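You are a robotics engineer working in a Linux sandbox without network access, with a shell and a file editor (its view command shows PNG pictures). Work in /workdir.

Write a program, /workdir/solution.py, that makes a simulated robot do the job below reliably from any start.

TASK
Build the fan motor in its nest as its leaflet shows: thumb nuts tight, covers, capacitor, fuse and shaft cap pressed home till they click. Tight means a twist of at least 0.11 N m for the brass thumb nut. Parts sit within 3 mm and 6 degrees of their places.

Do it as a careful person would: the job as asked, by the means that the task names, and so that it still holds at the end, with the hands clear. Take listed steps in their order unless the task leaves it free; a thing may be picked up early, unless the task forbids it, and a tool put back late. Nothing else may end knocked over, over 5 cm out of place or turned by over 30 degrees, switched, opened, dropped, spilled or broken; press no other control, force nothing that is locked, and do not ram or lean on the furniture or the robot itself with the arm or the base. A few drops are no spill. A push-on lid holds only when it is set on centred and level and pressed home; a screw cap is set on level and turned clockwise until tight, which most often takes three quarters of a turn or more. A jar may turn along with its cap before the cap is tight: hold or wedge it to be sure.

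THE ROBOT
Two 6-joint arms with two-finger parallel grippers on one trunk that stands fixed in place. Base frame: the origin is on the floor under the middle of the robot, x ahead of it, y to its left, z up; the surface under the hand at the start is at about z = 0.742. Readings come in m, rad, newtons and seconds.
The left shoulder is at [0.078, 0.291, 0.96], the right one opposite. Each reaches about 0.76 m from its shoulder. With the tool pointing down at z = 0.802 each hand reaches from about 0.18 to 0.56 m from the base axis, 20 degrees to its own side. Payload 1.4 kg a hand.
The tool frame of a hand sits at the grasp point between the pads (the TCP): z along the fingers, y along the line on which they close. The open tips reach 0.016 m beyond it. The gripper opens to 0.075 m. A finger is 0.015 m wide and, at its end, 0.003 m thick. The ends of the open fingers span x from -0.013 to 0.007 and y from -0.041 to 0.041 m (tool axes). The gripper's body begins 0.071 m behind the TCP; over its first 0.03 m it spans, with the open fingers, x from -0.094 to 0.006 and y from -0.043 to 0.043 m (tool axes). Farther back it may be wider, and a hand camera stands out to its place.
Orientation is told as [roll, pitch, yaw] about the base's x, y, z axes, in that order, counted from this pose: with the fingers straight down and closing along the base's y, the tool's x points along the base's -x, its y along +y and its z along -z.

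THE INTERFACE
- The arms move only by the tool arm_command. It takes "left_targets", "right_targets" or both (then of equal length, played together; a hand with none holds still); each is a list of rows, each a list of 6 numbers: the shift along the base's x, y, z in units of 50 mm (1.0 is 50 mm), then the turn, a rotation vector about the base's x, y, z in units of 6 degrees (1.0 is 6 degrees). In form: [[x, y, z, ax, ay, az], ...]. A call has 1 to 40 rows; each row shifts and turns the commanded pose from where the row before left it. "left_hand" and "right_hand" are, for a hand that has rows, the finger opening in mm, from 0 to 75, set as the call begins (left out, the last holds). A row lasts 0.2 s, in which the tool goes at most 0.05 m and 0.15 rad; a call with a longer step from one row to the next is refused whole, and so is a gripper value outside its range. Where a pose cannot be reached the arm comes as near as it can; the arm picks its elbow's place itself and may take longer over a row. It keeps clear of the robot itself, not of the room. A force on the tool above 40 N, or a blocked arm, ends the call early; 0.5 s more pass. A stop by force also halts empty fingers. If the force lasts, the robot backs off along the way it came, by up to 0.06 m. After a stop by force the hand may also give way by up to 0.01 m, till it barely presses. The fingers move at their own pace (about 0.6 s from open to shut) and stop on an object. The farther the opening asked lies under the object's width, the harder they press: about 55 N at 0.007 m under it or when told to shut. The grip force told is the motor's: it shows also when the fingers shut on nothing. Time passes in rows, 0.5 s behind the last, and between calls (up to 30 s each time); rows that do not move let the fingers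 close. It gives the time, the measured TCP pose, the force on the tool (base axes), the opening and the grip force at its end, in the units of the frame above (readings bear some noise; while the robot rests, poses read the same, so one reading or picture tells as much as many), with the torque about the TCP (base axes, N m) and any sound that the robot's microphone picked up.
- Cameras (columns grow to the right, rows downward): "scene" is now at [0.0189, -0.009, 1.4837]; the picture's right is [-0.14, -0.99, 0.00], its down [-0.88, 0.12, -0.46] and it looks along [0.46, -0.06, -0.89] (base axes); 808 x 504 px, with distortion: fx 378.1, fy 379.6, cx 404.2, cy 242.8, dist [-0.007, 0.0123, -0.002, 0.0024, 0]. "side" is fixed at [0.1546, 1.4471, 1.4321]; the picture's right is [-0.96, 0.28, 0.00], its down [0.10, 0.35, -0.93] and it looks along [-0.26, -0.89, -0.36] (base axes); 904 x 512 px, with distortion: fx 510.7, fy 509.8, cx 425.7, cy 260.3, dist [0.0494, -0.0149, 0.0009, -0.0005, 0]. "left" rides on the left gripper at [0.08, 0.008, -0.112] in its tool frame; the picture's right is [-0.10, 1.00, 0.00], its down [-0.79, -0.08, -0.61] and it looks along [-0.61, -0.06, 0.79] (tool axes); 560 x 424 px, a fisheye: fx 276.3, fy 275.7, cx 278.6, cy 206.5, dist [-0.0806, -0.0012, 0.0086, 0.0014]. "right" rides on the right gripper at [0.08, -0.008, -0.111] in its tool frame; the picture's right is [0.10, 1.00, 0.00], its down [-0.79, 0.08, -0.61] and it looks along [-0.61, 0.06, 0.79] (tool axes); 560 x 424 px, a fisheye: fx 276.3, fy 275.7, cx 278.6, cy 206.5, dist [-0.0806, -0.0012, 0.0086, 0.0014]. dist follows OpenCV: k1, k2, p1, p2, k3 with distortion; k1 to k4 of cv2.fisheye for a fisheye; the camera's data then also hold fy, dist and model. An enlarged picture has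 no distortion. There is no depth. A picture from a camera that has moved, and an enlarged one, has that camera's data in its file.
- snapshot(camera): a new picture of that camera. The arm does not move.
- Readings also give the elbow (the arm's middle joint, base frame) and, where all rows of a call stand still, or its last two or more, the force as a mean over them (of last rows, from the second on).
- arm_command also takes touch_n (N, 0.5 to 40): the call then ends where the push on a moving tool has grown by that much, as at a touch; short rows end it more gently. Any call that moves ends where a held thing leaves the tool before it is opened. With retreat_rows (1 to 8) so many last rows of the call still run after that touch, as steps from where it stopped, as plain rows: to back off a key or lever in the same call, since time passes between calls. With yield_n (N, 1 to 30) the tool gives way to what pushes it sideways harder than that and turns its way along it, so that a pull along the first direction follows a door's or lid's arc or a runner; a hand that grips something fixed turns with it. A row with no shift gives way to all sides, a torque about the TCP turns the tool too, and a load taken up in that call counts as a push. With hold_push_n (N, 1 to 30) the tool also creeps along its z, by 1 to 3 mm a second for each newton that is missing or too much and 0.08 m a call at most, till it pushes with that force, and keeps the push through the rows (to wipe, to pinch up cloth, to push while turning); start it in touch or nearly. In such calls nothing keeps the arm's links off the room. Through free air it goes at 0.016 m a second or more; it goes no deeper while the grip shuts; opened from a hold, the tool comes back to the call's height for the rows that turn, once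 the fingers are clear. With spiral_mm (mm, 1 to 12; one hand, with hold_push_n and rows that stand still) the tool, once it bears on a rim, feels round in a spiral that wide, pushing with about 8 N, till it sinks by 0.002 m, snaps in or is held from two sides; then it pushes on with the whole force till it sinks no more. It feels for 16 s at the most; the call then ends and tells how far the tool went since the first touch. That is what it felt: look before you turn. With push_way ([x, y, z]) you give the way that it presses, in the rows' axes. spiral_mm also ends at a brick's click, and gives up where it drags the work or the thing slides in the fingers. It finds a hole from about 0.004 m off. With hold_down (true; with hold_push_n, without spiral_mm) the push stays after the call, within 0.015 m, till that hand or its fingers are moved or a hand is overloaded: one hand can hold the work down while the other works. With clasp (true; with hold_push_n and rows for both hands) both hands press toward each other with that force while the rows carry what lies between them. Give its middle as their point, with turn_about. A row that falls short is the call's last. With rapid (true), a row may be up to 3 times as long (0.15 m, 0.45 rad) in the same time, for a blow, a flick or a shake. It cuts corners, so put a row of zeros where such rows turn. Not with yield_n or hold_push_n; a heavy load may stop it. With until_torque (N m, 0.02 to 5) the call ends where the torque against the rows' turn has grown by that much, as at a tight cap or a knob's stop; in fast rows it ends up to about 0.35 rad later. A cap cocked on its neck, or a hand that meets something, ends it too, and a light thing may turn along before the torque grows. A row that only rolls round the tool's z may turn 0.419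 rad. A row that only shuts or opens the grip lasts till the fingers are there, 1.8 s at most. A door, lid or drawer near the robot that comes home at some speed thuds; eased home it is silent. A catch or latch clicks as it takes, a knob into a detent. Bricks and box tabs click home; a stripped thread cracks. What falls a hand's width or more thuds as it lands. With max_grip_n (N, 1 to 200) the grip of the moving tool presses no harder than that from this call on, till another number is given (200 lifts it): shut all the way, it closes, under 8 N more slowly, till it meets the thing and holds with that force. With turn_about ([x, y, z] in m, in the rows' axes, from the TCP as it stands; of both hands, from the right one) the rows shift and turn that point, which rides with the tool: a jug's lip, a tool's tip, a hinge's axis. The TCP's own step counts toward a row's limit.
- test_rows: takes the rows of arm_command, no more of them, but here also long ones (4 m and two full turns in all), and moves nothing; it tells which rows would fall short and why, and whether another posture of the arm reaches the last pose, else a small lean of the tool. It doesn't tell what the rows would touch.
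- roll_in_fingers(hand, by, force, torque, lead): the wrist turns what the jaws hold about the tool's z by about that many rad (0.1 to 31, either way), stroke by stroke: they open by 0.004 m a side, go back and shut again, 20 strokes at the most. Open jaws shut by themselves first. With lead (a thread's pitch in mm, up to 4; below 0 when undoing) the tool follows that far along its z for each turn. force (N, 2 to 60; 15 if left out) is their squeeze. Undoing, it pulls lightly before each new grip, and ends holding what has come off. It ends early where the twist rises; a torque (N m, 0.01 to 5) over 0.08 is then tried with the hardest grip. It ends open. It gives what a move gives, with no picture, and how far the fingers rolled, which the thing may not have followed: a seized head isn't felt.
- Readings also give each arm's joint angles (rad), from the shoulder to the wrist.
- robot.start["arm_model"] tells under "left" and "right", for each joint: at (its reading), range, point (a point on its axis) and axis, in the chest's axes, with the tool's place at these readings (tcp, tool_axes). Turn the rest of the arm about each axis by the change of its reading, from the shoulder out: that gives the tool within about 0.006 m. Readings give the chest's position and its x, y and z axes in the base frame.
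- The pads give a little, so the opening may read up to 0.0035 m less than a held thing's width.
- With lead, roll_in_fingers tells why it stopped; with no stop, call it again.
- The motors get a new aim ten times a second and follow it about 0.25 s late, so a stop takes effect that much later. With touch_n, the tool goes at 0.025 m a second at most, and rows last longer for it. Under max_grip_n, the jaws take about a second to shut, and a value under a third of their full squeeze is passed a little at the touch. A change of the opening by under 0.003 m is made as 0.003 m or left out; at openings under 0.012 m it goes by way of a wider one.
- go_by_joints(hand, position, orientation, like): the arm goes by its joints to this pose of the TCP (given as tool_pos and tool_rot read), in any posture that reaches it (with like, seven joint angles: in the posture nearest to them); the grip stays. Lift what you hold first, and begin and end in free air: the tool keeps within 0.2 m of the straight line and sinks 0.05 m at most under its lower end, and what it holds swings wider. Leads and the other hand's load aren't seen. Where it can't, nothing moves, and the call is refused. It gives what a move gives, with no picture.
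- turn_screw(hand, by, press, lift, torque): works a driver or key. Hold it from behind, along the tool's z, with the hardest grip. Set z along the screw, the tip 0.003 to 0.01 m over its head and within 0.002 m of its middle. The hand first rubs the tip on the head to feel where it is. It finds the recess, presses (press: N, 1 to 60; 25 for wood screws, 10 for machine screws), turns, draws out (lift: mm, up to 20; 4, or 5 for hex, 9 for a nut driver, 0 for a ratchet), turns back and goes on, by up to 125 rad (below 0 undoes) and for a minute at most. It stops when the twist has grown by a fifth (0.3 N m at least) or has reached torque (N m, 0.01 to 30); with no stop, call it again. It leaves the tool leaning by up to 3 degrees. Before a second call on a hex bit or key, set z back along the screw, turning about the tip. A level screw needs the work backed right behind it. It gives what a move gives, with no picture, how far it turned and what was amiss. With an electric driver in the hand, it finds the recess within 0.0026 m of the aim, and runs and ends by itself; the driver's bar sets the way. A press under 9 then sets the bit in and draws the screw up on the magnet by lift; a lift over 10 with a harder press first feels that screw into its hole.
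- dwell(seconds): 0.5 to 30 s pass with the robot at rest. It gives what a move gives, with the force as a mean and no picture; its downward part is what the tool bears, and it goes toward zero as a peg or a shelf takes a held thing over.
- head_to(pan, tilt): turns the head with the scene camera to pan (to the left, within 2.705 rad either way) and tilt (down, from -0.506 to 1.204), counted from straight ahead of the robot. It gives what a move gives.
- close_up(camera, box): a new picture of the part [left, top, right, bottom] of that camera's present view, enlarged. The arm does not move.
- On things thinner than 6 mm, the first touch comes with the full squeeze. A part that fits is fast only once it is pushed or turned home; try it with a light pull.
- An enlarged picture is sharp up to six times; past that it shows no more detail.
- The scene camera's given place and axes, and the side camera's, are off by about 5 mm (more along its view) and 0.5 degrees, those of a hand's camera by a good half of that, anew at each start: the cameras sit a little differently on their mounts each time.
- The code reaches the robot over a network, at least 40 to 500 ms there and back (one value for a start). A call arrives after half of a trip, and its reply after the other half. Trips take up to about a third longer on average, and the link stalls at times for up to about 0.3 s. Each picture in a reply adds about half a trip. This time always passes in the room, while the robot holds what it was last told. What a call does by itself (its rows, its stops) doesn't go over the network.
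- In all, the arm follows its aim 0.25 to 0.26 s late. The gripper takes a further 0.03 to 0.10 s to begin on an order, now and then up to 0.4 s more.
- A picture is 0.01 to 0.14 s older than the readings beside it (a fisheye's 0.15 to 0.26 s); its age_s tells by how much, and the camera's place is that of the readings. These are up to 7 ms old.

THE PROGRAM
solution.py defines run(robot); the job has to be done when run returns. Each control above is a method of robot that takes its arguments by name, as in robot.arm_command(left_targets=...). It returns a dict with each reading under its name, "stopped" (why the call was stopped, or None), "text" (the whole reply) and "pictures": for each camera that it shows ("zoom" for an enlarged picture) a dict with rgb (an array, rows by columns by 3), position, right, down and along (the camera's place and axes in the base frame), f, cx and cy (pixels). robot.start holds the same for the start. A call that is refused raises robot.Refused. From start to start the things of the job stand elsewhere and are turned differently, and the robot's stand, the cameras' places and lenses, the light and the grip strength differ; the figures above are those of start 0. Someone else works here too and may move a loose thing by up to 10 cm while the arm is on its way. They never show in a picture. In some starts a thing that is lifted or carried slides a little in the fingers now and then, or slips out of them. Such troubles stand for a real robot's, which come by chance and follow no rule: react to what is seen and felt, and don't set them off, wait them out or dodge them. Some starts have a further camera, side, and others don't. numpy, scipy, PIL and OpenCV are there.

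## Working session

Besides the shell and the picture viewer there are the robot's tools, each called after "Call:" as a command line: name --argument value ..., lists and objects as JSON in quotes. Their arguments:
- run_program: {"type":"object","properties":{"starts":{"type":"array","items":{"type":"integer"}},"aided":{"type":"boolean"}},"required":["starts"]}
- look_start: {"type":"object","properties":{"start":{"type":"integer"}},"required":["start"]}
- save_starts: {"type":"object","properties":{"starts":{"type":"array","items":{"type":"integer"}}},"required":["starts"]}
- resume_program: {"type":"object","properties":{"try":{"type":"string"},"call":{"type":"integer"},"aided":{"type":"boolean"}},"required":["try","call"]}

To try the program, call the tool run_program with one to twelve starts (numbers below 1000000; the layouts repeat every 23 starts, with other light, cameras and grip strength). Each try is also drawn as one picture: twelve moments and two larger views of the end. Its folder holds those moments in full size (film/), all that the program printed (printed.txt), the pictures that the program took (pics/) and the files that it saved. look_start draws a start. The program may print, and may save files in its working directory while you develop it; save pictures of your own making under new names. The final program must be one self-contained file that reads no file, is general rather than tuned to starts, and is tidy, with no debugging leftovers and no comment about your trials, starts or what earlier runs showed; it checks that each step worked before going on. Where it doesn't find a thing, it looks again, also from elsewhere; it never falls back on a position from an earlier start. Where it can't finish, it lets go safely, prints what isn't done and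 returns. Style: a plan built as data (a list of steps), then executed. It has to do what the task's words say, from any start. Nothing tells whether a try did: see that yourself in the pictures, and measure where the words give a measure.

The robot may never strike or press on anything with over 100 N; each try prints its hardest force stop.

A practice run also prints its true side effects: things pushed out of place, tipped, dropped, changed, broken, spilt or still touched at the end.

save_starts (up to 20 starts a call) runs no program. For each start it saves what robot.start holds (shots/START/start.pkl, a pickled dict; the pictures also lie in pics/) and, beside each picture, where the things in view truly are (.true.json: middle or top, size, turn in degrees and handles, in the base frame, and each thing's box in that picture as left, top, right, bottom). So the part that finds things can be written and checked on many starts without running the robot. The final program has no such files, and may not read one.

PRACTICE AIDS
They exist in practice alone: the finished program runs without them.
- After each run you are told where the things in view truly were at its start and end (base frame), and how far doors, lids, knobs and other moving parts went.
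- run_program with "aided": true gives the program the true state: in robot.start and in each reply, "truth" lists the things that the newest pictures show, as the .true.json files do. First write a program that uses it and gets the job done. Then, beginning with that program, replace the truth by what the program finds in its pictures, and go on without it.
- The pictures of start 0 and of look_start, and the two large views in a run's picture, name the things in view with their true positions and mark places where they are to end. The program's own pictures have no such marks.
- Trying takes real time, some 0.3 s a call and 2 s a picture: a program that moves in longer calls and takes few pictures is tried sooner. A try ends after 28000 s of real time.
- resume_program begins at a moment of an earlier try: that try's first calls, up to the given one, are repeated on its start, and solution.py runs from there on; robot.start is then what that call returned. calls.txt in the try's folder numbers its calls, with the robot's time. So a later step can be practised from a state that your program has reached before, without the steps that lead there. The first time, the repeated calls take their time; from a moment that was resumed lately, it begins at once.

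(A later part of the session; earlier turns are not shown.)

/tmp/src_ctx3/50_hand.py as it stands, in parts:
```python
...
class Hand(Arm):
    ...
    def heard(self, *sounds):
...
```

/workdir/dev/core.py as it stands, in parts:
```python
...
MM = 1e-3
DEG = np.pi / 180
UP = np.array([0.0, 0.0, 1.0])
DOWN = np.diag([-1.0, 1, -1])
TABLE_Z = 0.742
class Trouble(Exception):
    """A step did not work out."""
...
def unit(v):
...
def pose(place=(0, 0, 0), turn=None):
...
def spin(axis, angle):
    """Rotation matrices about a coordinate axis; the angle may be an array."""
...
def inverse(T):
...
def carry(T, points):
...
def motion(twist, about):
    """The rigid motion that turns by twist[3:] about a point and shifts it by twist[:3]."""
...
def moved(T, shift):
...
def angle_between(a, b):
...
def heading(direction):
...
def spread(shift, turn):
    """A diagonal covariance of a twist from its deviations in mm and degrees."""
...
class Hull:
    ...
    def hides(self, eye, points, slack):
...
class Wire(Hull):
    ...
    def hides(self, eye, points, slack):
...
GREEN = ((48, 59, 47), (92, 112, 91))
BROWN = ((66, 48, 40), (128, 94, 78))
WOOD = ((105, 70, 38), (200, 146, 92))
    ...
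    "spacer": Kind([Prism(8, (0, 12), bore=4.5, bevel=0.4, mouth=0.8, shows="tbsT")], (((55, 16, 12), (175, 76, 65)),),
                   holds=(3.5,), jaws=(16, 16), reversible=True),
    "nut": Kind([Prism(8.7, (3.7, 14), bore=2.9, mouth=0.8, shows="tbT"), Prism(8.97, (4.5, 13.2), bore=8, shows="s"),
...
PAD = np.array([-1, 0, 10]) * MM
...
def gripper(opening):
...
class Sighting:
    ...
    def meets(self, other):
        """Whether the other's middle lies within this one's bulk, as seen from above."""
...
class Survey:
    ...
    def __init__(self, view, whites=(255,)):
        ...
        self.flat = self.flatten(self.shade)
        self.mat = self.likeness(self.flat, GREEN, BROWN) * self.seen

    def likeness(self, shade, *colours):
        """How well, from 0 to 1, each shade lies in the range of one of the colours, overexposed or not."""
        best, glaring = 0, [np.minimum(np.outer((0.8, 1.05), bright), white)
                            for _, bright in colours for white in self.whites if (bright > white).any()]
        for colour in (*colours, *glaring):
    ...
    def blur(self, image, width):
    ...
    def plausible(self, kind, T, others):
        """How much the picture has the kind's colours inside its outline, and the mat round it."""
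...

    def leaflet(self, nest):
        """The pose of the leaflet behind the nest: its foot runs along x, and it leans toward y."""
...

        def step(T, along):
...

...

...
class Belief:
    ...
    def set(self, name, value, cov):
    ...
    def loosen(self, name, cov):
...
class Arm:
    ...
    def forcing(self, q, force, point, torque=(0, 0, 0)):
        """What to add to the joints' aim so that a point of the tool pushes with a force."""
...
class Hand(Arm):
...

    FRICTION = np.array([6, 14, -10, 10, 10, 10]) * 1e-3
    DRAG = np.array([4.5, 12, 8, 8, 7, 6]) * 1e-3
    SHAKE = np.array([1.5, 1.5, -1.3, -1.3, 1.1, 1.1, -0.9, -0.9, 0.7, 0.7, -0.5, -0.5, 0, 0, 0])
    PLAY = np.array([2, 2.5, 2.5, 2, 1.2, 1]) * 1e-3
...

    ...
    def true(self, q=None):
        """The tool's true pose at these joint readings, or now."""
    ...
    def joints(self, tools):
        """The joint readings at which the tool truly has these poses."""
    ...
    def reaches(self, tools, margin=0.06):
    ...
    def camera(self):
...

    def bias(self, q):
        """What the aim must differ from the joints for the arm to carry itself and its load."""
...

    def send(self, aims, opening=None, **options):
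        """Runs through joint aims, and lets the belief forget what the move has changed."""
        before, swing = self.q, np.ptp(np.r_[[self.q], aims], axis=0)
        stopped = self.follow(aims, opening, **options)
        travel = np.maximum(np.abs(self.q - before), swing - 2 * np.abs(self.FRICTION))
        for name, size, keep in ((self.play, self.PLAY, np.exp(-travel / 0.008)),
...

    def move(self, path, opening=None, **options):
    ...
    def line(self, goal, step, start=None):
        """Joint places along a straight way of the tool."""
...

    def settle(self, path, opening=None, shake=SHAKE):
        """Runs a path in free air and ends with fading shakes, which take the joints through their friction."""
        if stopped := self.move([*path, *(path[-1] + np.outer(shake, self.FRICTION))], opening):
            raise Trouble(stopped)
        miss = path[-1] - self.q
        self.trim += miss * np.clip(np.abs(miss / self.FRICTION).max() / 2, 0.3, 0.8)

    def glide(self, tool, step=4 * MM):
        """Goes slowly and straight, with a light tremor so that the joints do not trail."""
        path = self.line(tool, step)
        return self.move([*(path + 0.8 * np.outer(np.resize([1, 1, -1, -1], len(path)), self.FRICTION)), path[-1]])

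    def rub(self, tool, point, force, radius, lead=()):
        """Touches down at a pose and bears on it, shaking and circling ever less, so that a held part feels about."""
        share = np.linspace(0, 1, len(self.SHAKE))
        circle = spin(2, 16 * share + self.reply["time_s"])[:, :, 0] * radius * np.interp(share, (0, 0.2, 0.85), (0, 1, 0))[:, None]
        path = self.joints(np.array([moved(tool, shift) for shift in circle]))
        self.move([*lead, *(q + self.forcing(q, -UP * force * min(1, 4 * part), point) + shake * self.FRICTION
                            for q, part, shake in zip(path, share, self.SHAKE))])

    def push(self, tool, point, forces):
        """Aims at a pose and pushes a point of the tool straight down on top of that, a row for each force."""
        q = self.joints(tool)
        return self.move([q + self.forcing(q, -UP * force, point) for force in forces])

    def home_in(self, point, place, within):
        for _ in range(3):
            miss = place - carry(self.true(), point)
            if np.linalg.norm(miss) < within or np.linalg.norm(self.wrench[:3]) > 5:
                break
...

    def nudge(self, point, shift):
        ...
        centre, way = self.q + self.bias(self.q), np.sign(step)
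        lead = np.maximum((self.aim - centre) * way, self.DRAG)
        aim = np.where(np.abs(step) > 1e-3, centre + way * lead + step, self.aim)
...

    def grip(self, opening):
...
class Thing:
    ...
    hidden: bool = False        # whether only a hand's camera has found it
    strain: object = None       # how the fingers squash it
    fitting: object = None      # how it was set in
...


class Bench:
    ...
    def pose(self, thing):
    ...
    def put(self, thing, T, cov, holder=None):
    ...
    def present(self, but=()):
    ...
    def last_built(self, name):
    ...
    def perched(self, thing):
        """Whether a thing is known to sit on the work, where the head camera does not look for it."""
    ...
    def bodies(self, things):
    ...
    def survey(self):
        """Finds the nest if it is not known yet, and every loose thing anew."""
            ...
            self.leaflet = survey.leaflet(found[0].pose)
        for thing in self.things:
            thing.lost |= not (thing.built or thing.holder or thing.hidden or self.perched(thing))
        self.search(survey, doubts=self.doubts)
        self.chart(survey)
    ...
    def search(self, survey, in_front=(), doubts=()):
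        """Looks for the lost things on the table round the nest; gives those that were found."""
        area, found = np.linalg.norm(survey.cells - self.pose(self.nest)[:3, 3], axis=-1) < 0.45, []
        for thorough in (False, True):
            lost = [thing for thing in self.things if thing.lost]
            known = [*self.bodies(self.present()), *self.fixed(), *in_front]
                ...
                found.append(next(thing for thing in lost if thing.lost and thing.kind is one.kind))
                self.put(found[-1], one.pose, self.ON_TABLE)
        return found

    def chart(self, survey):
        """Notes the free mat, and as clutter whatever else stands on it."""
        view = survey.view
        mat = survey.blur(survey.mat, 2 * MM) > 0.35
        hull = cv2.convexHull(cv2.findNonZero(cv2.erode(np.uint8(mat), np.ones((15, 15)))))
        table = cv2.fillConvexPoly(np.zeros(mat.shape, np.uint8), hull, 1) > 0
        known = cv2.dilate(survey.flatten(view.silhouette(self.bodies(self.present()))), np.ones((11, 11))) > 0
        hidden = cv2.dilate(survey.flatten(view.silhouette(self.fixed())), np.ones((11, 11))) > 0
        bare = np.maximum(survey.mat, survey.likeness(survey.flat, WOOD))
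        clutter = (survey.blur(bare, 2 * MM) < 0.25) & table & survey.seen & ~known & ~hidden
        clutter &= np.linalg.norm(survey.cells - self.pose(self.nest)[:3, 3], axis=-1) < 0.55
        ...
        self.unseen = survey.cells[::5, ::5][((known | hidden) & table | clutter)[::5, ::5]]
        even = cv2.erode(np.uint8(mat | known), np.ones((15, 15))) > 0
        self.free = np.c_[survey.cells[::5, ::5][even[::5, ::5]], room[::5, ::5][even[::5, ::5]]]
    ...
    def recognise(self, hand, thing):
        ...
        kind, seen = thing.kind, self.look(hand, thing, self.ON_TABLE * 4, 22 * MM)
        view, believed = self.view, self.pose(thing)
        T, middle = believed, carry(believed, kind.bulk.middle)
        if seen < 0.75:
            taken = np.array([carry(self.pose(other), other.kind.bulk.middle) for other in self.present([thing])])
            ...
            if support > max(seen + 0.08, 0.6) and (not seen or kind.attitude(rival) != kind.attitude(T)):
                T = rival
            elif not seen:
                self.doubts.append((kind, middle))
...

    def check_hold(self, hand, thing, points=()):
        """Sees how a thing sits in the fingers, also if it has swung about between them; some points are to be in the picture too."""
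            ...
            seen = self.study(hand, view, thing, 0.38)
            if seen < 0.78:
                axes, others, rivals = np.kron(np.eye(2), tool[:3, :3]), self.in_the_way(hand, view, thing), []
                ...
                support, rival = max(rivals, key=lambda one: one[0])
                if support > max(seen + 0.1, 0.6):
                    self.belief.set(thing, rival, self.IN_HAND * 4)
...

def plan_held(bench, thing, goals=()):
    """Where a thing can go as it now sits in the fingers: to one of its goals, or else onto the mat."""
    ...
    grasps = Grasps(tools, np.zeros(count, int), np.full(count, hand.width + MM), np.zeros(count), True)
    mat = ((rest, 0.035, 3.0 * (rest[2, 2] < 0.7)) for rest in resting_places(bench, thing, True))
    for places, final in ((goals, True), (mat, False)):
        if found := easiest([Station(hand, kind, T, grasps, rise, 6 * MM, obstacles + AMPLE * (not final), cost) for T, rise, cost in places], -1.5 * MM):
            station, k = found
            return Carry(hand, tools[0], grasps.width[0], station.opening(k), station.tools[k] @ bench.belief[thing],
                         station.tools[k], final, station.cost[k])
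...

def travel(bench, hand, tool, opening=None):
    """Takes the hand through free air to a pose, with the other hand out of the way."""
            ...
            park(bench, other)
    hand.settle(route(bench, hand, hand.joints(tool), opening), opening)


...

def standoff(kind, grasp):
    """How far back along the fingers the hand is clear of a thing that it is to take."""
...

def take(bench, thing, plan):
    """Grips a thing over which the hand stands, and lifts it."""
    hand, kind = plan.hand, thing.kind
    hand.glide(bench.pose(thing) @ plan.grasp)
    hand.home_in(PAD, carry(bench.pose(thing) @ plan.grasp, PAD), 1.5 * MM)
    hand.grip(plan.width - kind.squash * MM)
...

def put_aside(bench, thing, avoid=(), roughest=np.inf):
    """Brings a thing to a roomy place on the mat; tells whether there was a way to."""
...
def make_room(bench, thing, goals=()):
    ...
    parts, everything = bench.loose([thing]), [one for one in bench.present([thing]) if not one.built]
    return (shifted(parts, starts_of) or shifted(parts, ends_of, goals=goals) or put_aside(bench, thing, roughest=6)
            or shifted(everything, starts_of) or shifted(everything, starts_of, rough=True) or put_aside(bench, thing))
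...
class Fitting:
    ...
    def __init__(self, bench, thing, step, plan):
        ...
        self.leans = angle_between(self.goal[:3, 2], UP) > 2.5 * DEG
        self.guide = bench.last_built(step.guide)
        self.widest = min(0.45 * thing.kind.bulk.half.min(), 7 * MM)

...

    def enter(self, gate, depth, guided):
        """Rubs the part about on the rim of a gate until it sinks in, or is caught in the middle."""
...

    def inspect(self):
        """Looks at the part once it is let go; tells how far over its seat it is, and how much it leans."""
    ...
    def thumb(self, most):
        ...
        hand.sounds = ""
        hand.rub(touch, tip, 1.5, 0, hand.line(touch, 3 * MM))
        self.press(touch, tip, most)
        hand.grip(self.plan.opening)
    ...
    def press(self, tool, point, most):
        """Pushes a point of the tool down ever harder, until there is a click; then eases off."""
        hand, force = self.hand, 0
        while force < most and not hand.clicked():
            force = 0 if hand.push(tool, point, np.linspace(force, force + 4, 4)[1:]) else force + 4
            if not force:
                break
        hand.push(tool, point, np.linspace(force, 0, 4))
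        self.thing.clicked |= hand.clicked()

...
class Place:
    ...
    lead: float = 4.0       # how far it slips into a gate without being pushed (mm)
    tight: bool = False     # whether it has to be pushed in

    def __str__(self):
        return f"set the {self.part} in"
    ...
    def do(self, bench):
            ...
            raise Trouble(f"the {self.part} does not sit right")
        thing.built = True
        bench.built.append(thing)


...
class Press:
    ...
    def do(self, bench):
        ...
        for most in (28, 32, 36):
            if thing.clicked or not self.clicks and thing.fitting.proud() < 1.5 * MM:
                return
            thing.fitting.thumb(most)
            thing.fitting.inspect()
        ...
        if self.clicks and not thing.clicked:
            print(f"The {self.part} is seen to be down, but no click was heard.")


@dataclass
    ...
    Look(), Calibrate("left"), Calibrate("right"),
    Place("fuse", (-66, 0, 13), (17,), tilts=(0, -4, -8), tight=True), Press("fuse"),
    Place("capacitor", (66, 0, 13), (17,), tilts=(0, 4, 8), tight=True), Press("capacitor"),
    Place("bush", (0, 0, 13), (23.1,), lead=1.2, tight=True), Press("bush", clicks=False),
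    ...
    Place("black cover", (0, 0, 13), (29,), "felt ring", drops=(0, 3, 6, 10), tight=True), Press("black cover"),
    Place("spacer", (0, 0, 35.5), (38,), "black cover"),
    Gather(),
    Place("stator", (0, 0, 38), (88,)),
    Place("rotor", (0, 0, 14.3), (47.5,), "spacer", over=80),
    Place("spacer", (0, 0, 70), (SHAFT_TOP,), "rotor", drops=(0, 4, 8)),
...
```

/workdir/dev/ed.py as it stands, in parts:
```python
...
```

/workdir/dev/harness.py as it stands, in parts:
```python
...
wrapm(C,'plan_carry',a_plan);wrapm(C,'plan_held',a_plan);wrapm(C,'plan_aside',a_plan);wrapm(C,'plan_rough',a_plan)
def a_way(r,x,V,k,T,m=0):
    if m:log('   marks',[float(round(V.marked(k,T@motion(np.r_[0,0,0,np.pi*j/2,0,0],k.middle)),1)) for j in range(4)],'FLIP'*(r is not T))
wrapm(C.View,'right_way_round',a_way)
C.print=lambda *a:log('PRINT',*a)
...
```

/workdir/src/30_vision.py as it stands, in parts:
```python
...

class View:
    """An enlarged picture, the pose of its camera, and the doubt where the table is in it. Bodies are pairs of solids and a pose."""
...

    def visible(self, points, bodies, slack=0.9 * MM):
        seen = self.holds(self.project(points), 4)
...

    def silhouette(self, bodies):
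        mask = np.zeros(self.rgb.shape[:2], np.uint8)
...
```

View /workdir/pics/a.png

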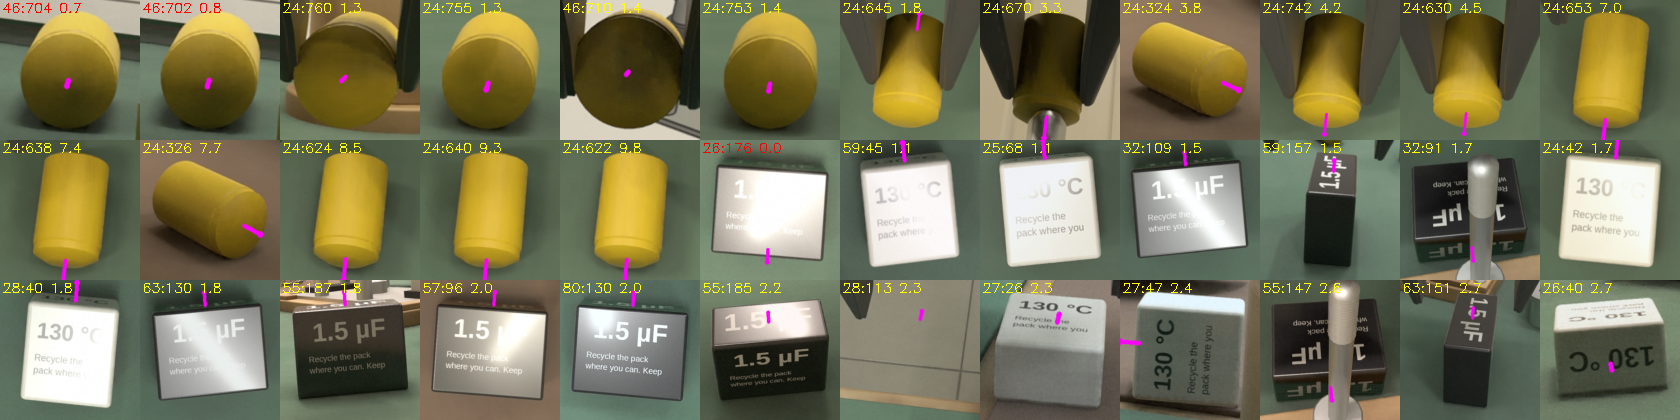

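```bash
cd /workdir; cp -r src /tmp/src_ctx9; python - <<'E'
import sys;sys.path.insert(0,'dev')
from ed import *
# ---------------- hand
f='50_hand.py'
rep(f,'''    FRICTION = np.array([6, 14, -10, 10, 10, 10]) * 1e-3
    DRAG = np.array([4.5, 12, 8, 8, 7, 6]) * 1e-3
''','''    DRAG = np.array([4, 10, 9.5, 6.5, 6.3, 7]) * 1e-3
''')
between(f,'    def bias(self, q):','    def send(self','''    def carrying(self, q):
        return self.forcing(q, UP * self.burden[0], self.burden[1]) if self.burden else 0

    def bias(self, q):
        """What the aim must differ from the joints for the arm to carry itself and its load."""
        return self.trim + self.carrying(q)

    def drag(self, q):
        """How far each joint trails its aim, by a friction that grows with the weight of the hand and its load."""
        return self.DRAG + 0.07 * np.abs(self.forcing(q, UP * 7, (-0.044, 0, -0.09)) + self.carrying(q))

    def swing(self, q):
        """A change of aim that just takes every joint through its friction."""
        return (self.drag(q) + 2e-3) * [1, 1, -1, 1, 1, 1]

    def leading(self, path):
        """Aims for a path that run ahead of it by each joint's friction."""
        aims, drag = [], self.drag(self.q)
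        lead = self.aim - self.bias(self.q) - self.q
        for before, q in zip([self.q, *path], path):
            lead = np.clip(np.clip(lead, -drag, drag) + 12 * (q - before), -drag, drag)
            aims.append(q + self.bias(q) + lead)
        return aims

''')
rep(f,'swing - 2 * np.abs(self.FRICTION))','span - 2.6 * self.DRAG)')
rep(f,'before, swing = self.q, np.ptp','before, span = self.q, np.ptp')
between(f,'    def settle(self, path','    def push(self','''    def settle(self, path, opening=None, shake=SHAKE):
        """Runs a path in free air and ends with fading shakes, which take the joints through their friction."""
        swing = self.swing(path[-1])
        if stopped := self.move([*path, *(path[-1] + np.outer(shake, swing))], opening):
            raise Trouble(stopped)
        miss = path[-1] - self.q
        self.trim += miss * np.clip(np.abs(miss / swing).max() / 2, 0.3, 0.8)

    def glide(self, *tools):
        """Goes slowly and straight from pose to pose."""
        aims = self.leading(np.vstack([self.line(end, 4 * MM, start) for start, end in zip([None, *tools], tools)]))
        return self.send([*aims, aims[-1]])

    def rise(self, height):
        self.glide(moved(self.true(), UP * height))

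    def rub(self, tool, point, force, radius, lead=()):
        """Touches down at a pose and bears on it, shaking and circling ever less, so that a held part feels about."""
        share, swing = np.linspace(0, 1, len(self.SHAKE)), self.swing(self.q)
        circle = spin(2, 16 * share + self.reply["time_s"])[:, :, 0] * radius * np.interp(share, (0, 0.2, 0.85), (0, 1, 0))[:, None]
        path = self.joints(np.array([moved(tool, shift) for shift in circle]))
        self.send([*self.leading(lead), *(q + self.bias(q) + self.forcing(q, -UP * force * min(1, 4 * part), point) + shake * swing
                                          for q, part, shake in zip(path, share, self.SHAKE))])

''')
rep(f,'''            miss = place - carry(self.true(), point)
            if np.linalg.norm(miss) < within or''','''            miss = place - carry(self.true(), point)
            if np.linalg.norm(miss / within) < MM or''')
rep(f,'''    def home_in(self, point, place, within):
''','''    def home_in(self, point, place, within):
        """Nudges a point of the tool toward a place, till it is within some mm of it along each axis."""
''')
rep(f,'lead = np.maximum((self.aim - centre) * way, self.DRAG)','lead = np.maximum((self.aim - centre) * way, 0.9 * self.drag(self.q))')

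# ---------------- vision
f='30_vision.py'
between(f,'    def visible(self, points','    def silhouette','''    def visible(self, points, bodies):
        seen = self.holds(self.project(points), 4)
        seen[seen] = in_sight(self.eye, points[seen], bodies)
        return seen

''')
rep(f,'class View:','''def in_sight(eye, points, bodies):
    """Which points no body hides from the eye."""
    seen = np.ones(len(points), bool)
    for solids, T in bodies:
        back = inverse(T)
        start, local = carry(back, eye), carry(back, points)
        for solid in solids:
            seen[seen] = ~solid.hides(start, local[seen], 0.9 * MM)
    return seen


class View:''')

# ---------------- survey
f='35_survey.py'
rep(f,'''        self.mat = self.likeness(self.flat, GREEN, BROWN) * self.seen
''','''        self.mat = self.likeness(self.flat, GREEN, BROWN) * self.seen
        self.bare = self.blur(self.mat, 2 * MM) > 0.35
        self.table, patches = np.zeros_like(self.bare), cv2.findNonZero(cv2.erode(np.uint8(self.bare), np.ones((15, 15))))
        if patches is not None:
            self.table = cv2.fillConvexPoly(np.uint8(self.table), cv2.convexHull(patches), 1) > 0
''')
rep(f,'    def leaflet(self, nest):','''    def allows(self, kind, T, others):
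        """Whether a thing may still have a pose: it is seen there, or the place is hidden."""
        if self.view.visible(carry(T, kind.skin), others).mean() < 0.5:
            return True
        fit = self.view.fit([(kind.solids, T)], others, carry(T, kind.middle), spread((3, 3, 0.3), (0.2, 0.2, 3)), 6 * MM)
        return fit.support ** 2 * self.plausible(kind, fit.motion @ T, others) > 0.25

    def leaflet(self, nest):''')

# ---------------- bench
f='55_bench.py'
rep(f,'''    strain: object = None ''','''    lead: float = 0.0           # how sure it is which end is its top
    strain: object = None ''')
rep(f,'''        for thing in self.things:
            thing.lost |= not (thing.built or thing.holder or thing.hidden or self.perched(thing))
''','''        for thing in self.present():
            thing.lost = not (thing.built or thing.holder or thing.hidden or self.perched(thing) or survey.allows(
                thing.kind, self.pose(thing), [*self.bodies(self.present([thing])), *self.fixed()]))
''')
rep(f,'''        area, found = np.linalg.norm(survey.cells - self.pose(self.nest)[:3, 3], axis=-1) < 0.45, []
''','''        area, found = np.linalg.norm(survey.cells - self.pose(self.nest)[:3, 3], axis=-1) < 0.45, []
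        area &= survey.blur(survey.table, 0.02) > 0.05
''')
rep(f,'''                self.put(found[-1], one.pose, self.ON_TABLE)
''','''                self.put(found[-1], one.pose, self.ON_TABLE)
                found[-1].lead = 0.3
''')
between(f,'        view = survey.view\n        mat = ','        known = cv2.dilate','''        view, table = survey.view, survey.table
''')
rep(f,'''        bare = np.maximum(survey.mat, survey.likeness(survey.flat, WOOD))
        clutter = (survey.blur(bare, 2 * MM) < 0.25)''','''        plain = np.maximum(survey.mat, survey.likeness(survey.flat, WOOD))
        clutter = (survey.blur(plain, 2 * MM) < 0.25)''')
rep(f,'np.uint8(mat | known)','np.uint8(survey.bare | known)')
between(f,'''                T = rival
            elif not seen:''','    def check_hold','''                self.put(thing, rival, self.ON_TABLE)
                thing.lead, as_believed = 0.0, False
            elif not seen:
                self.doubts.append((kind, middle))
                thing.hidden, thing.lost = False, True
                raise Trouble(f"the {thing.name} is not where it was")
        return self.read_marks(hand, thing) and as_believed

    def read_marks(self, hand, thing):
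        """Tells whether the last picture agrees on which end of a thing is its top, and turns it over in the belief if not."""
        if not thing.kind.marks:
            return True
        T = self.pose(thing)
        shown, lead = self.view.right_way_round(thing.kind, T, self.in_the_way(hand, self.view, thing), thing.lead)
        thing.lead = min(lead, 6)
        if shown is not T:
            self.belief.set(thing, self.belief[thing] @ inverse(T) @ shown, self.IN_HAND if thing.holder else self.ON_TABLE)
        return shown is T

''')
rep(f,'''        view, believed = self.view, self.pose(thing)
        T, middle = believed, carry(believed, kind.bulk.middle)
''','''        view, T, as_believed = self.view, self.pose(thing), True
        middle = carry(T, kind.bulk.middle)
''')
rep(f,'            if seen < 0.78:','            if seen < 0.65:')
rep(f,'if support > max(seen + 0.1, 0.6):','if support > max(seen + 0.16, 0.6):')

# ---------------- models
rep('20_models.py','holds=(3.5,), jaws=(16, 16), reversible=True','holds=(3.5, 5.5), jaws=(16, 16), reversible=True')

# ---------------- planner
f='60_planner.py'
between(f,'    mat = ((rest, 0.035','        if found := easiest([Station(hand, kind, T, grasps, rise, 6','''    mat = ((rest, 0.035, 3.0 * (rest[2, 2] < 0.7)) for rest in resting_places(bench, thing, True))
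    anyhow = ((grounded(thing, pose(spot, spin(2, heading(spot - hand.base)) @ spin(1, -pitch) @ DOWN), bench.belief[thing])
               @ bench.belief[thing], 0.035, 0) for spot in free_spots(bench, thing, 12, ()) for pitch in (0, 0.35, 0.7))
    for places, final in ((goals, True), (mat, False), (anyhow, False)):
''')
rep(f,'def plan_held(','''def grounded(thing, tool, held):
    """A tool pose, raised or lowered till the thing that it holds is on the table, or else the hand nearly."""
    hand = np.vstack([solid.corners for solid in gripper(thing.holder.width)])
    return moved(tool, UP * (TABLE_Z - min(carry(tool @ held, thing.kind.corners)[:, 2].min(), carry(tool, hand)[:, 2].min() - MM / 2)))


def plan_held(''')

# ---------------- travel
f='65_travel.py'
rep(f,'''    hand.settle(route(bench, hand, hand.joints(tool), opening), opening)
''','''    if opening is not None and not free_to_open(bench, hand, hand.true(), opening):
        path = route(bench, hand, hand.joints(tool), None)
        hand.move(path[:next((k + 2 for k, T in enumerate(hand.true(path)) if free_to_open(bench, hand, T, opening)), None)])
    hand.settle(route(bench, hand, hand.joints(tool), opening), opening)
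''')
rep(f,'def travel(','''def free_to_open(bench, hand, tool, opening):
    """Whether the fingers, at a pose, would touch nothing on their way to an opening."""
    swept = [finger for width in np.linspace(hand.width, opening, 5) for finger in gripper(width)[:2]]
    return abs(opening - hand.width) < 2 * MM or clearance(swept, tool, bench.obstacles(), 0.01) > 6 * MM


def travel(''')

# ---------------- skills
f='70_skills.py'
between(f,'def standoff(','def put_aside(','''def lookout(bench, thing, plan):
    """From where, in a thing's frame, the hand sees it before a grasp: back along the fingers, and higher if it is hidden from there."""
    hand, T = plan.hand, bench.pose(thing)
    back = np.clip(0.03 - carry(inverse(plan.grasp), thing.kind.corners)[:, 2].min(), 0.035, 0.09)
    tools = [moved(T @ plan.grasp @ pose(-UP * back), UP * rise) for rise in np.arange(0, 0.09, 0.02)]
    points, others, obstacles = carry(T, thing.kind.skin), bench.bodies(bench.present([thing])), bench.obstacles([thing])
    merits = [in_sight((tool @ bench.belief[hand.mount])[:3, 3], points, others).mean() - 0.04 * k + hand.reaches(tool, 0.02)
              + 100 * clearance(gripper(plan.opening), tool, obstacles, 0.006) for k, tool in enumerate(tools)]
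    return inverse(T) @ tools[np.argmax(merits)]


def approach(bench, thing, plan):
    """Brings the open hand over a thing, by sight; tells whether the thing rests as the plan took it to."""
    hand, over = plan.hand, lookout(bench, thing, plan)
    if hand.burden:
        raise Trouble("the hand is not free")
    travel(bench, hand, bench.pose(thing) @ over, plan.opening)
    for _ in range(3):
        if not bench.recognise(hand, thing):
            return False
        if np.linalg.norm((bench.pose(thing) @ over - hand.true())[:3, 3]) < 3 * MM:
            break
        hand.settle(hand.line(bench.pose(thing) @ over, 0.01))
    return True


def take(bench, thing, plan):
    """Grips a thing over which the hand stands, and lifts it; tells whether it sits in the fingers as was planned."""
    hand, kind, tool = plan.hand, thing.kind, bench.pose(thing) @ plan.grasp
    for rises, within in (((0.028, 0.014), (1.3, 1.3, 4)), ((0,), (1.8, 1.8, 1.5))):
        hand.glide(*(moved(tool, UP * rise) for rise in rises))
        hand.home_in(PAD, carry(tool, PAD) + UP * rises[-1], within)
    if (hand.true() - tool)[2, 3] > 5 * MM:
        hand.rise(0.035)
        raise Trouble(f"the fingers do not get down to the {thing.name}")
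    hand.grip(plan.width - kind.squash * MM)
    thing.hidden, thing.home = False, bench.pose(thing)[:3, 3] if thing.home is None else thing.home
    if not (min(kind.jaws) * MM if plan.rough else plan.width) - 7 * MM < hand.width < plan.width + 2 * MM:
        let_go(bench, hand, min(plan.opening, hand.width + 8 * MM), 0.035)
        raise Trouble(f"the fingers did not close on the {thing.name}")
    held = inverse(hand.true()) @ bench.pose(thing)
    middle = carry(held, kind.middle)
    bench.put(thing, moved(held, [0, -middle[1], 0]), bench.IN_HAND, hand)
    hand.burden = kind.weight, middle
    if kind.squash < 10:
        across = np.r_[held[1, :3], 0]
        thing.strain = np.eye(4) + np.outer(across, across) * ((hand.width + MM) / plan.width - 1)
    hand.settle(hand.line(moved(hand.true(), UP * 0.035), 0.008))
    if plan.rough:
        return True
    bench.check_hold(hand, thing)
    return bench.read_marks(hand, thing) and angle_between(bench.belief[thing][:3, 2], held[:3, 2]) < 12 * DEG


def let_go(bench, hand, opening, rise, doubt=spread(0.7, 1)):
    """Opens the fingers and draws the hand straight up."""
    for thing in bench.things:
        if thing.holder is hand:
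            bench.put(thing, bench.pose(thing), doubt)
    hand.burden = None
    hand.send([hand.q + hand.bias(hand.q)] * 2)
    hand.grip(opening)
    hand.rise(rise)


def set_aside(bench, thing, plan, unseen=False):
    """Sets a held thing down on the mat."""
    hand, goal = plan.hand, plan.tool @ inverse(plan.grasp)
    travel(bench, hand, moved(plan.tool, UP * 0.02))
    if not unseen:
        bench.belief.loosen(thing, bench.IN_HAND)
        bench.check_hold(hand, thing)
    tool = goal @ inverse(bench.belief[thing])
    if not hand.reaches(tool, 0) or clearance(gripper(hand.width), tool, bench.obstacles(), 0.01) < 0:
        tool = plan.tool
    tool = moved(grounded(thing, tool, bench.belief[thing]), -UP * MM)
    hand.rub(tool, PAD, 1, 0, hand.line(tool, 3 * MM))
    if not unseen and (hand.true() - tool)[2, 3] > 8 * MM:
        bench.shunned.append(goal[:3, 3])
        hand.rise(0.03)
        raise Trouble(f"something is in the way where the {thing.name} was to be set down")
    let_go(bench, hand, plan.width + 14 * MM, 0.035)
    middles = (carry(T, thing.kind.middle) for T in (bench.pose(thing), goal))
    bench.put(thing, moved(goal, np.subtract(*middles) * [1, 1, 0]), bench.ON_TABLE)


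''')
rep(f,'''        take(bench, thing, plan)
        set_aside(bench, thing, plan, plan.rough)
        if plan.rough:
            clear_hands(bench)
''','''        set_aside(bench, thing, plan if take(bench, thing, plan) else plan_held(bench, thing), plan.rough)
        if plan.rough:
            thing.lost = True
            clear_hands(bench)
''')
rep(f,'''    return (shifted(parts, starts_of) or shifted(parts, ends_of, goals=goals) or put_aside''','''    if goals and not easiest(sum(ends_of(bench, thing, bench.obstacles([thing, *parts]), goals), [])):
        return False
    return (shifted(parts, starts_of) or shifted(parts, ends_of, goals=goals) or put_aside''')
rep(f,'''            take(bench, thing, plan)
            if plan.final:
                plan = plan_held''','''            if not take(bench, thing, plan) or plan.final:
                plan = plan_held''')

# ---------------- fitting
f='72_fitting.py'
between(f,'    def enter(self','    def inspect','''    def inside(self, gate, guided):
        """Whether the part is seen to be in a gate. Of a shallow one, its height alone does not tell."""
        miss = self.foot() - self.target(gate - self.step.lead * MM, guided)
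        if not self.shallow:
            return np.linalg.norm(miss[:2]) < 4 * MM and self.height() < gate - 2.2 * MM
        miss[2], ray = max(miss[2], 0), unit(self.foot() - self.hand.camera()[:3, 3])
        return np.linalg.norm(miss - ray * (miss @ ray) / 2) < 1.4 * MM

    def enter(self, gate, guided):
        """Pokes the part into a gate; if it meets the rim, rubs it about there until it sinks in or is caught in the middle."""
        hand, extra, trail, on_rim = self.hand, np.zeros(3), [], False
        sight = spin(2, heading(self.foot() - hand.camera()[:3, 3]))[:, :2]
        for k, offset in enumerate(self.OFFSETS):
            place = self.target(gate, guided) + sight @ offset
            if not on_rim:
                if abs(self.height() - gate - 7 * MM) > 4 * MM:
                    hand.glide(self.tool(place + UP * 7 * MM))
                hand.home_in(self.point, place + UP * 7 * MM, (1, 1, 4))
                hand.glide(self.tool(place - UP * min(self.step.lead, 4) * MM))
                if not self.shallow and self.inside(gate, guided):
                    return
            if self.step.gently:
                hand.rub(self.tool(place - UP * 4 * MM), self.point, 0, 0)
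            else:
                hand.rub(self.tool(place + extra - UP * MM), self.point, 1.2 + 0.1 * k, min((1 + k) * MM, self.widest))
            self.look(place)
            aside = np.linalg.norm((self.foot() - self.target(gate, guided))[:2])
            trail.append(self.foot())
            caught = k > 2 and aside < 1.5 * MM and np.ptp(trail[-3:], axis=0).max() < 0.5 * MM and self.height() < gate + MM
            if caught or self.inside(gate, guided):
                return
            on_rim = not self.step.gently and (aside < 4 * MM or self.height() > gate + MM)
            if on_rim:
                extra = np.clip(extra + (place - self.foot()) * [0.5, 0.5, 0], -4 * MM, 4 * MM)
            else:
                hand.rise(max(gate + 11.5 * MM - self.height(), 4 * MM))
        self.thing.lead = -1.0 if self.thing.lead < 3 else 2.0
        raise Trouble(f"the {self.thing.name} does not go in")

    def lower(self, height, force):
        """Lets the part down to a height, where it bears on what it meets."""
        tool = self.tool(self.target(height))
        self.hand.rub(tool, self.point, force, force * 2 * MM, self.hand.line(tool, 3 * MM))

    def run(self):
        gates, end = np.array(self.step.gates) * MM, self.goal[2, 3] - TABLE_Z
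        top = max(self.step.top * MM, end)
        travel(self.bench, self.hand, self.tool(self.target(top + 12 * MM, True)))
        try:
            self.line_up(top)
            for k, gate in enumerate(gates[gates > end + 2 * MM]):
                self.enter(gate, k == 0)
            if not self.shallow:
                self.lower(end, 0 if self.drops else 2)
        except Trouble:
            self.hand.rise(max(0, top + 12 * MM - self.height()))
            raise

    def accept(self):
        """Takes the part to be as low as its seat, which the camera cannot tell so well."""
        self.bench.belief.values[self.thing] = moved(self.bench.pose(self.thing), -UP * self.proud())

''')
rep(f,'''        self.guide = bench.last_built(step.guide)
''','''        self.shallow = step.lead < 4
        self.guide = bench.last_built(step.guide)
''')
rep(f,'''            force = 0 if hand.push(tool, point, np.linspace(force, force + 4, 4)[1:]) else force + 4
            if not force:
                break
        hand.push(tool, point, np.linspace(force, 0, 4))
''','''            aim = moved(tool, UP * max(0, (carry(hand.true(), point) - carry(tool, point))[2]))
            force = 0 if hand.push(aim, point, np.linspace(force, force + 4, 4)[1:]) else force + 4
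            if not force:
                break
        hand.push(aim, point, np.linspace(force, 0, 4))
''')
rep(f,'hand, force = self.hand, 0\n','hand, force, aim = self.hand, 0, tool\n')
rep(f,'''        hand.rub(touch, tip, 1.5, 0, hand.line(touch, 3 * MM))
        self.press(touch, tip, most)''','''        hand.rub(touch, tip, 1.5, 0, hand.line(touch, 3 * MM))
        self.press(moved(touch, -UP * self.proud()), tip, most)''')

# ---------------- plan
f='90_plan.py'
rep(f,'''    tight: bool = False     # whether it has to be pushed in
''','''    tight: bool = False     # whether it has to be pushed in
    gently: bool = False    # whether its guide is loose, and must not be rubbed on
''')
rep(f,'''        thing.built = True
        bench.built.append(thing)
''','''        if not self.tight:
            fitting.accept()
        thing.built = True
        bench.built.append(thing)
''')
rep(f,'''thing.fitting.proud() < 1.5 * MM:
                return
''','''thing.fitting.proud() < 1.5 * MM:
                break
''')
rep(f,'''but no click was heard.")
''','''but no click was heard.")
        thing.fitting.accept()
''')
rep(f,'tilts=(0, -4, -8), tight=True','tilts=(0, -4, -8), lead=2.6, tight=True')
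rep(f,'tilts=(0, 4, 8), tight=True','tilts=(0, 4, 8), lead=2.4, tight=True')
rep(f,'(38,), "black cover")','(38,), "black cover", lead=2.5)')
rep(f,'"spacer", over=80)','"spacer", over=80, gently=True)')
rep('../workdir/dev/harness.py'.replace('../workdir','/workdir'),'''def a_way(r,x,V,k,T,m=0):
    if m:log('   marks',[float(round(V.marked(k,T@motion(np.r_[0,0,0,np.pi*j/2,0,0],k.middle)),1)) for j in range(4)],'FLIP'*(r is not T))
wrapm(C.View,'right_way_round',a_way)''','''wrapm(C.Bench,'read_marks',lambda r,x,B,h,t:t.kind.marks and log('   marks %.1f>%.1f'%(x,t.lead),'FLIP'*(not r)),lambda B,h,t:t.lead)''')
E
grep -n "FRICTION\|standoff" src/*.py; python dev/build.py; python -m pyflakes dev/core.py 2>&1 | head
```

```text
python3.13: No module named pyflakes
```

```bash
cd /workdir; python - <<'E'
import sys;sys.path.insert(0,'dev')
from ed import *
for f in('55_bench.py','72_fitting.py','/workdir/dev/harness.py'):
    for a,b in(('thing.lead','thing.sure'),('found[-1].lead','found[-1].sure'),('t.lead','t.sure')):
        try:rep(f,a,b,0)
        except AssertionError:pass
rep('55_bench.py','    lead: float = 0.0           # how sure','    sure: float = 0.0           # how sure')
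f='72_fitting.py'
rep(f,'if abs(self.height() - gate - 7 * MM) > 4 * MM:','if k or abs(self.height() - gate - 7 * MM) > 4 * MM:')
rep(f,'hand.rise(max(gate + 11.5 * MM - self.height(), 4 * MM))','hand.rise(gate + 7 * MM - self.height())')
rep(f,'''        miss[2], ray = max(miss[2], 0), unit''','''        miss[2], ray = max(miss[2] - (self.goal - self.seat)[2, 3], 0), unit''')
E
python dev/build.py; cat dev/p3.py; cat dev/p3.sh; ls /tmp/sv*.pkl | wc -l
```

```text
# offline planner test: ideal placement of each step; prints only what is notable
from p1 import *
import core
from core import *
def cached(n,fix=True):
    f=f'/tmp/sv{n}.pkl';B=Bench(Fake(n),NAMES)
    if not os.path.exists(f):
        B.survey();pickle.dump(([None if t.lost else B.pose(t) for t in B.things],B.leaflet,B.clutter,B.free,B.unseen),open(f,'wb'))
    P,B.leaflet,B.clutter,B.free,B.unseen=pickle.load(open(f,'rb'))
    if fix:
        pr=[(carry(T,t.kind.middle)[:2],min((np.array(x['centre'][:2]) for x in truth(n) if NM.get(x['name'],x['name'])==t.name),key=lambda c:np.linalg.norm(c-T[:2,3]),default=None)) for t,T in zip(B.things,P) if T is not None and t.name not in('rotor','capacitor')]
        pr=np.array([np.r_[a,b] for a,b in pr if b is not None]);A=np.linalg.lstsq(np.c_[pr[:,:2],np.ones(len(pr))],pr[:,2:],rcond=None)[0];f=lambda X:np.c_[X[...,:2].reshape(-1,2),np.ones(X[...,0].size)]@A
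        for T in [*P,B.leaflet]:
            if T is not None:T[:2,3]=f(T[:3,3])[0]
        for X in(B.clutter,B.free,B.unseen):X[:,:2]=f(X)
    for t,T in zip(B.things,P):
        if T is not None:B.put(t,T,B.ON_TABLE)
    for t in B.things:
        if t.lost:
            for x in truth(n):
                if NM.get(x['name'],x['name'])==t.name and all(np.linalg.norm(B.pose(o)[:2,3]-x['centre'][:2])>.018 for o in B.present() if o.name==t.name):
                    B.put(t,t.kind.resting(np.array(x['centre']),0,False),B.ON_TABLE);break
    return B
pit=lambda T:np.arctan2(-T[2,0],-T[2,2])/DEG
def aside(B,t,avoid=(),roughest=np.inf):
    p=plan_aside(B,t,avoid) or plan_rough(B,t,avoid,roughest)
    if p is None:return False
    T=B.pose(t)@p.grasp
    OUT.append('[%s %s%.0f%s c%.1f >%.2f]'%(t.name,p.hand.side[0],pit(T),'~%.0f'%(np.arcsin(T[2,1])/DEG)*p.rough,p.cost,B.reach(p.tool[:3,3])));t.home=B.pose(t)[:3,3] if t.home is None else t.home;B.put(t,p.tool@inverse(p.grasp),B.ON_TABLE);return True
core.put_aside=aside
OUT=[]
if __name__=='__main__':
  for n in map(int,sys.argv[1:]):
    B=cached(n);out=OUT;out.clear();T0=time.time()
    for st in PLAN:
        if isinstance(st,Gather):
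            st.do(B);out+=['STUCK:'+t.name for t in B.loose() if st.shut_off(B,t)]
        if isinstance(st,PutBack) and B.stand.home is not None:
            p=plan_carry(B,B.stand,[(pose(B.stand.home,B.pose(B.stand)[:3,:3]),.035,0)]);out.append('back:%s'%(p and (p.final,round(p.cost,1)),))
        if isinstance(st,Screw):
            try:
                h,s,sw=widest_stroke(B,t,carry(B.pose(B.nest),np.array(st.seat)*MM))
                if sw<50*DEG:out.append('%s%.0f/%.0f'%(h.side[0],sw/DEG,pit(s)))
            except Trouble:out.append('NOSTROKE')
            B.put(t,B.pose(B.nest)@pose(np.array(st.seat)*MM),spread(1,1))
        if not isinstance(st,Place):continue
        seat=B.pose(B.nest)@pose(np.array(st.seat)*MM);t=B.nearest_loose(st.part);s=st.part[:5]+':';note=False
        for k in range(6):
            p=plan_carry(B,t,st.goals(B))
            if p is None:
                if make_room(B,t,st.goals(B)):continue
                s+='NONE@%s'%np.round(B.pose(t)[:2,3],2);note=True;break
            s+='%s%.0f>%.0f'%(p.hand.side[0],pit(B.pose(t)@p.grasp),pit(p.tool))+'!'*int(abs(p.grasp[2,1])>.1 and abs(p.grasp[2,1])<.99)+'R'*int(abs((B.pose(t)@p.grasp)[2,1])>.2)
            if p.final:
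                d=(p.goal-seat)[2,3]/MM;s+=' d%.0f'%d*int(d>.1);note|=k>2*t.kind.lies or '!' in s or 'R' in s or (st.part=='rotor' and k>0);t.fitting=p;break
            B.put(t,p.tool@inverse(p.grasp),B.ON_TABLE);s+=','
        else:note=True;s+='LOOP'
        if note:out.append(s)
        B.put(t,seat,spread(1,1));t.built=True
        if t.fitting is None:t.fitting=B.hands[0];t.fitting.hand=t.fitting
    print(n,' '.join(out),'%.0fs'%(time.time()-T0),flush=True)
cd /workdir/dev; (python p3.py 0 2 4 6 8 10 12 14 16 18 > /tmp/o1 2>&1 & python p3.py 1 3 5 7 9 11 13 15 17 19 > /tmp/o2 2>&1; wait); cat /tmp/o1 /tmp/o2 | sort -n
20
```

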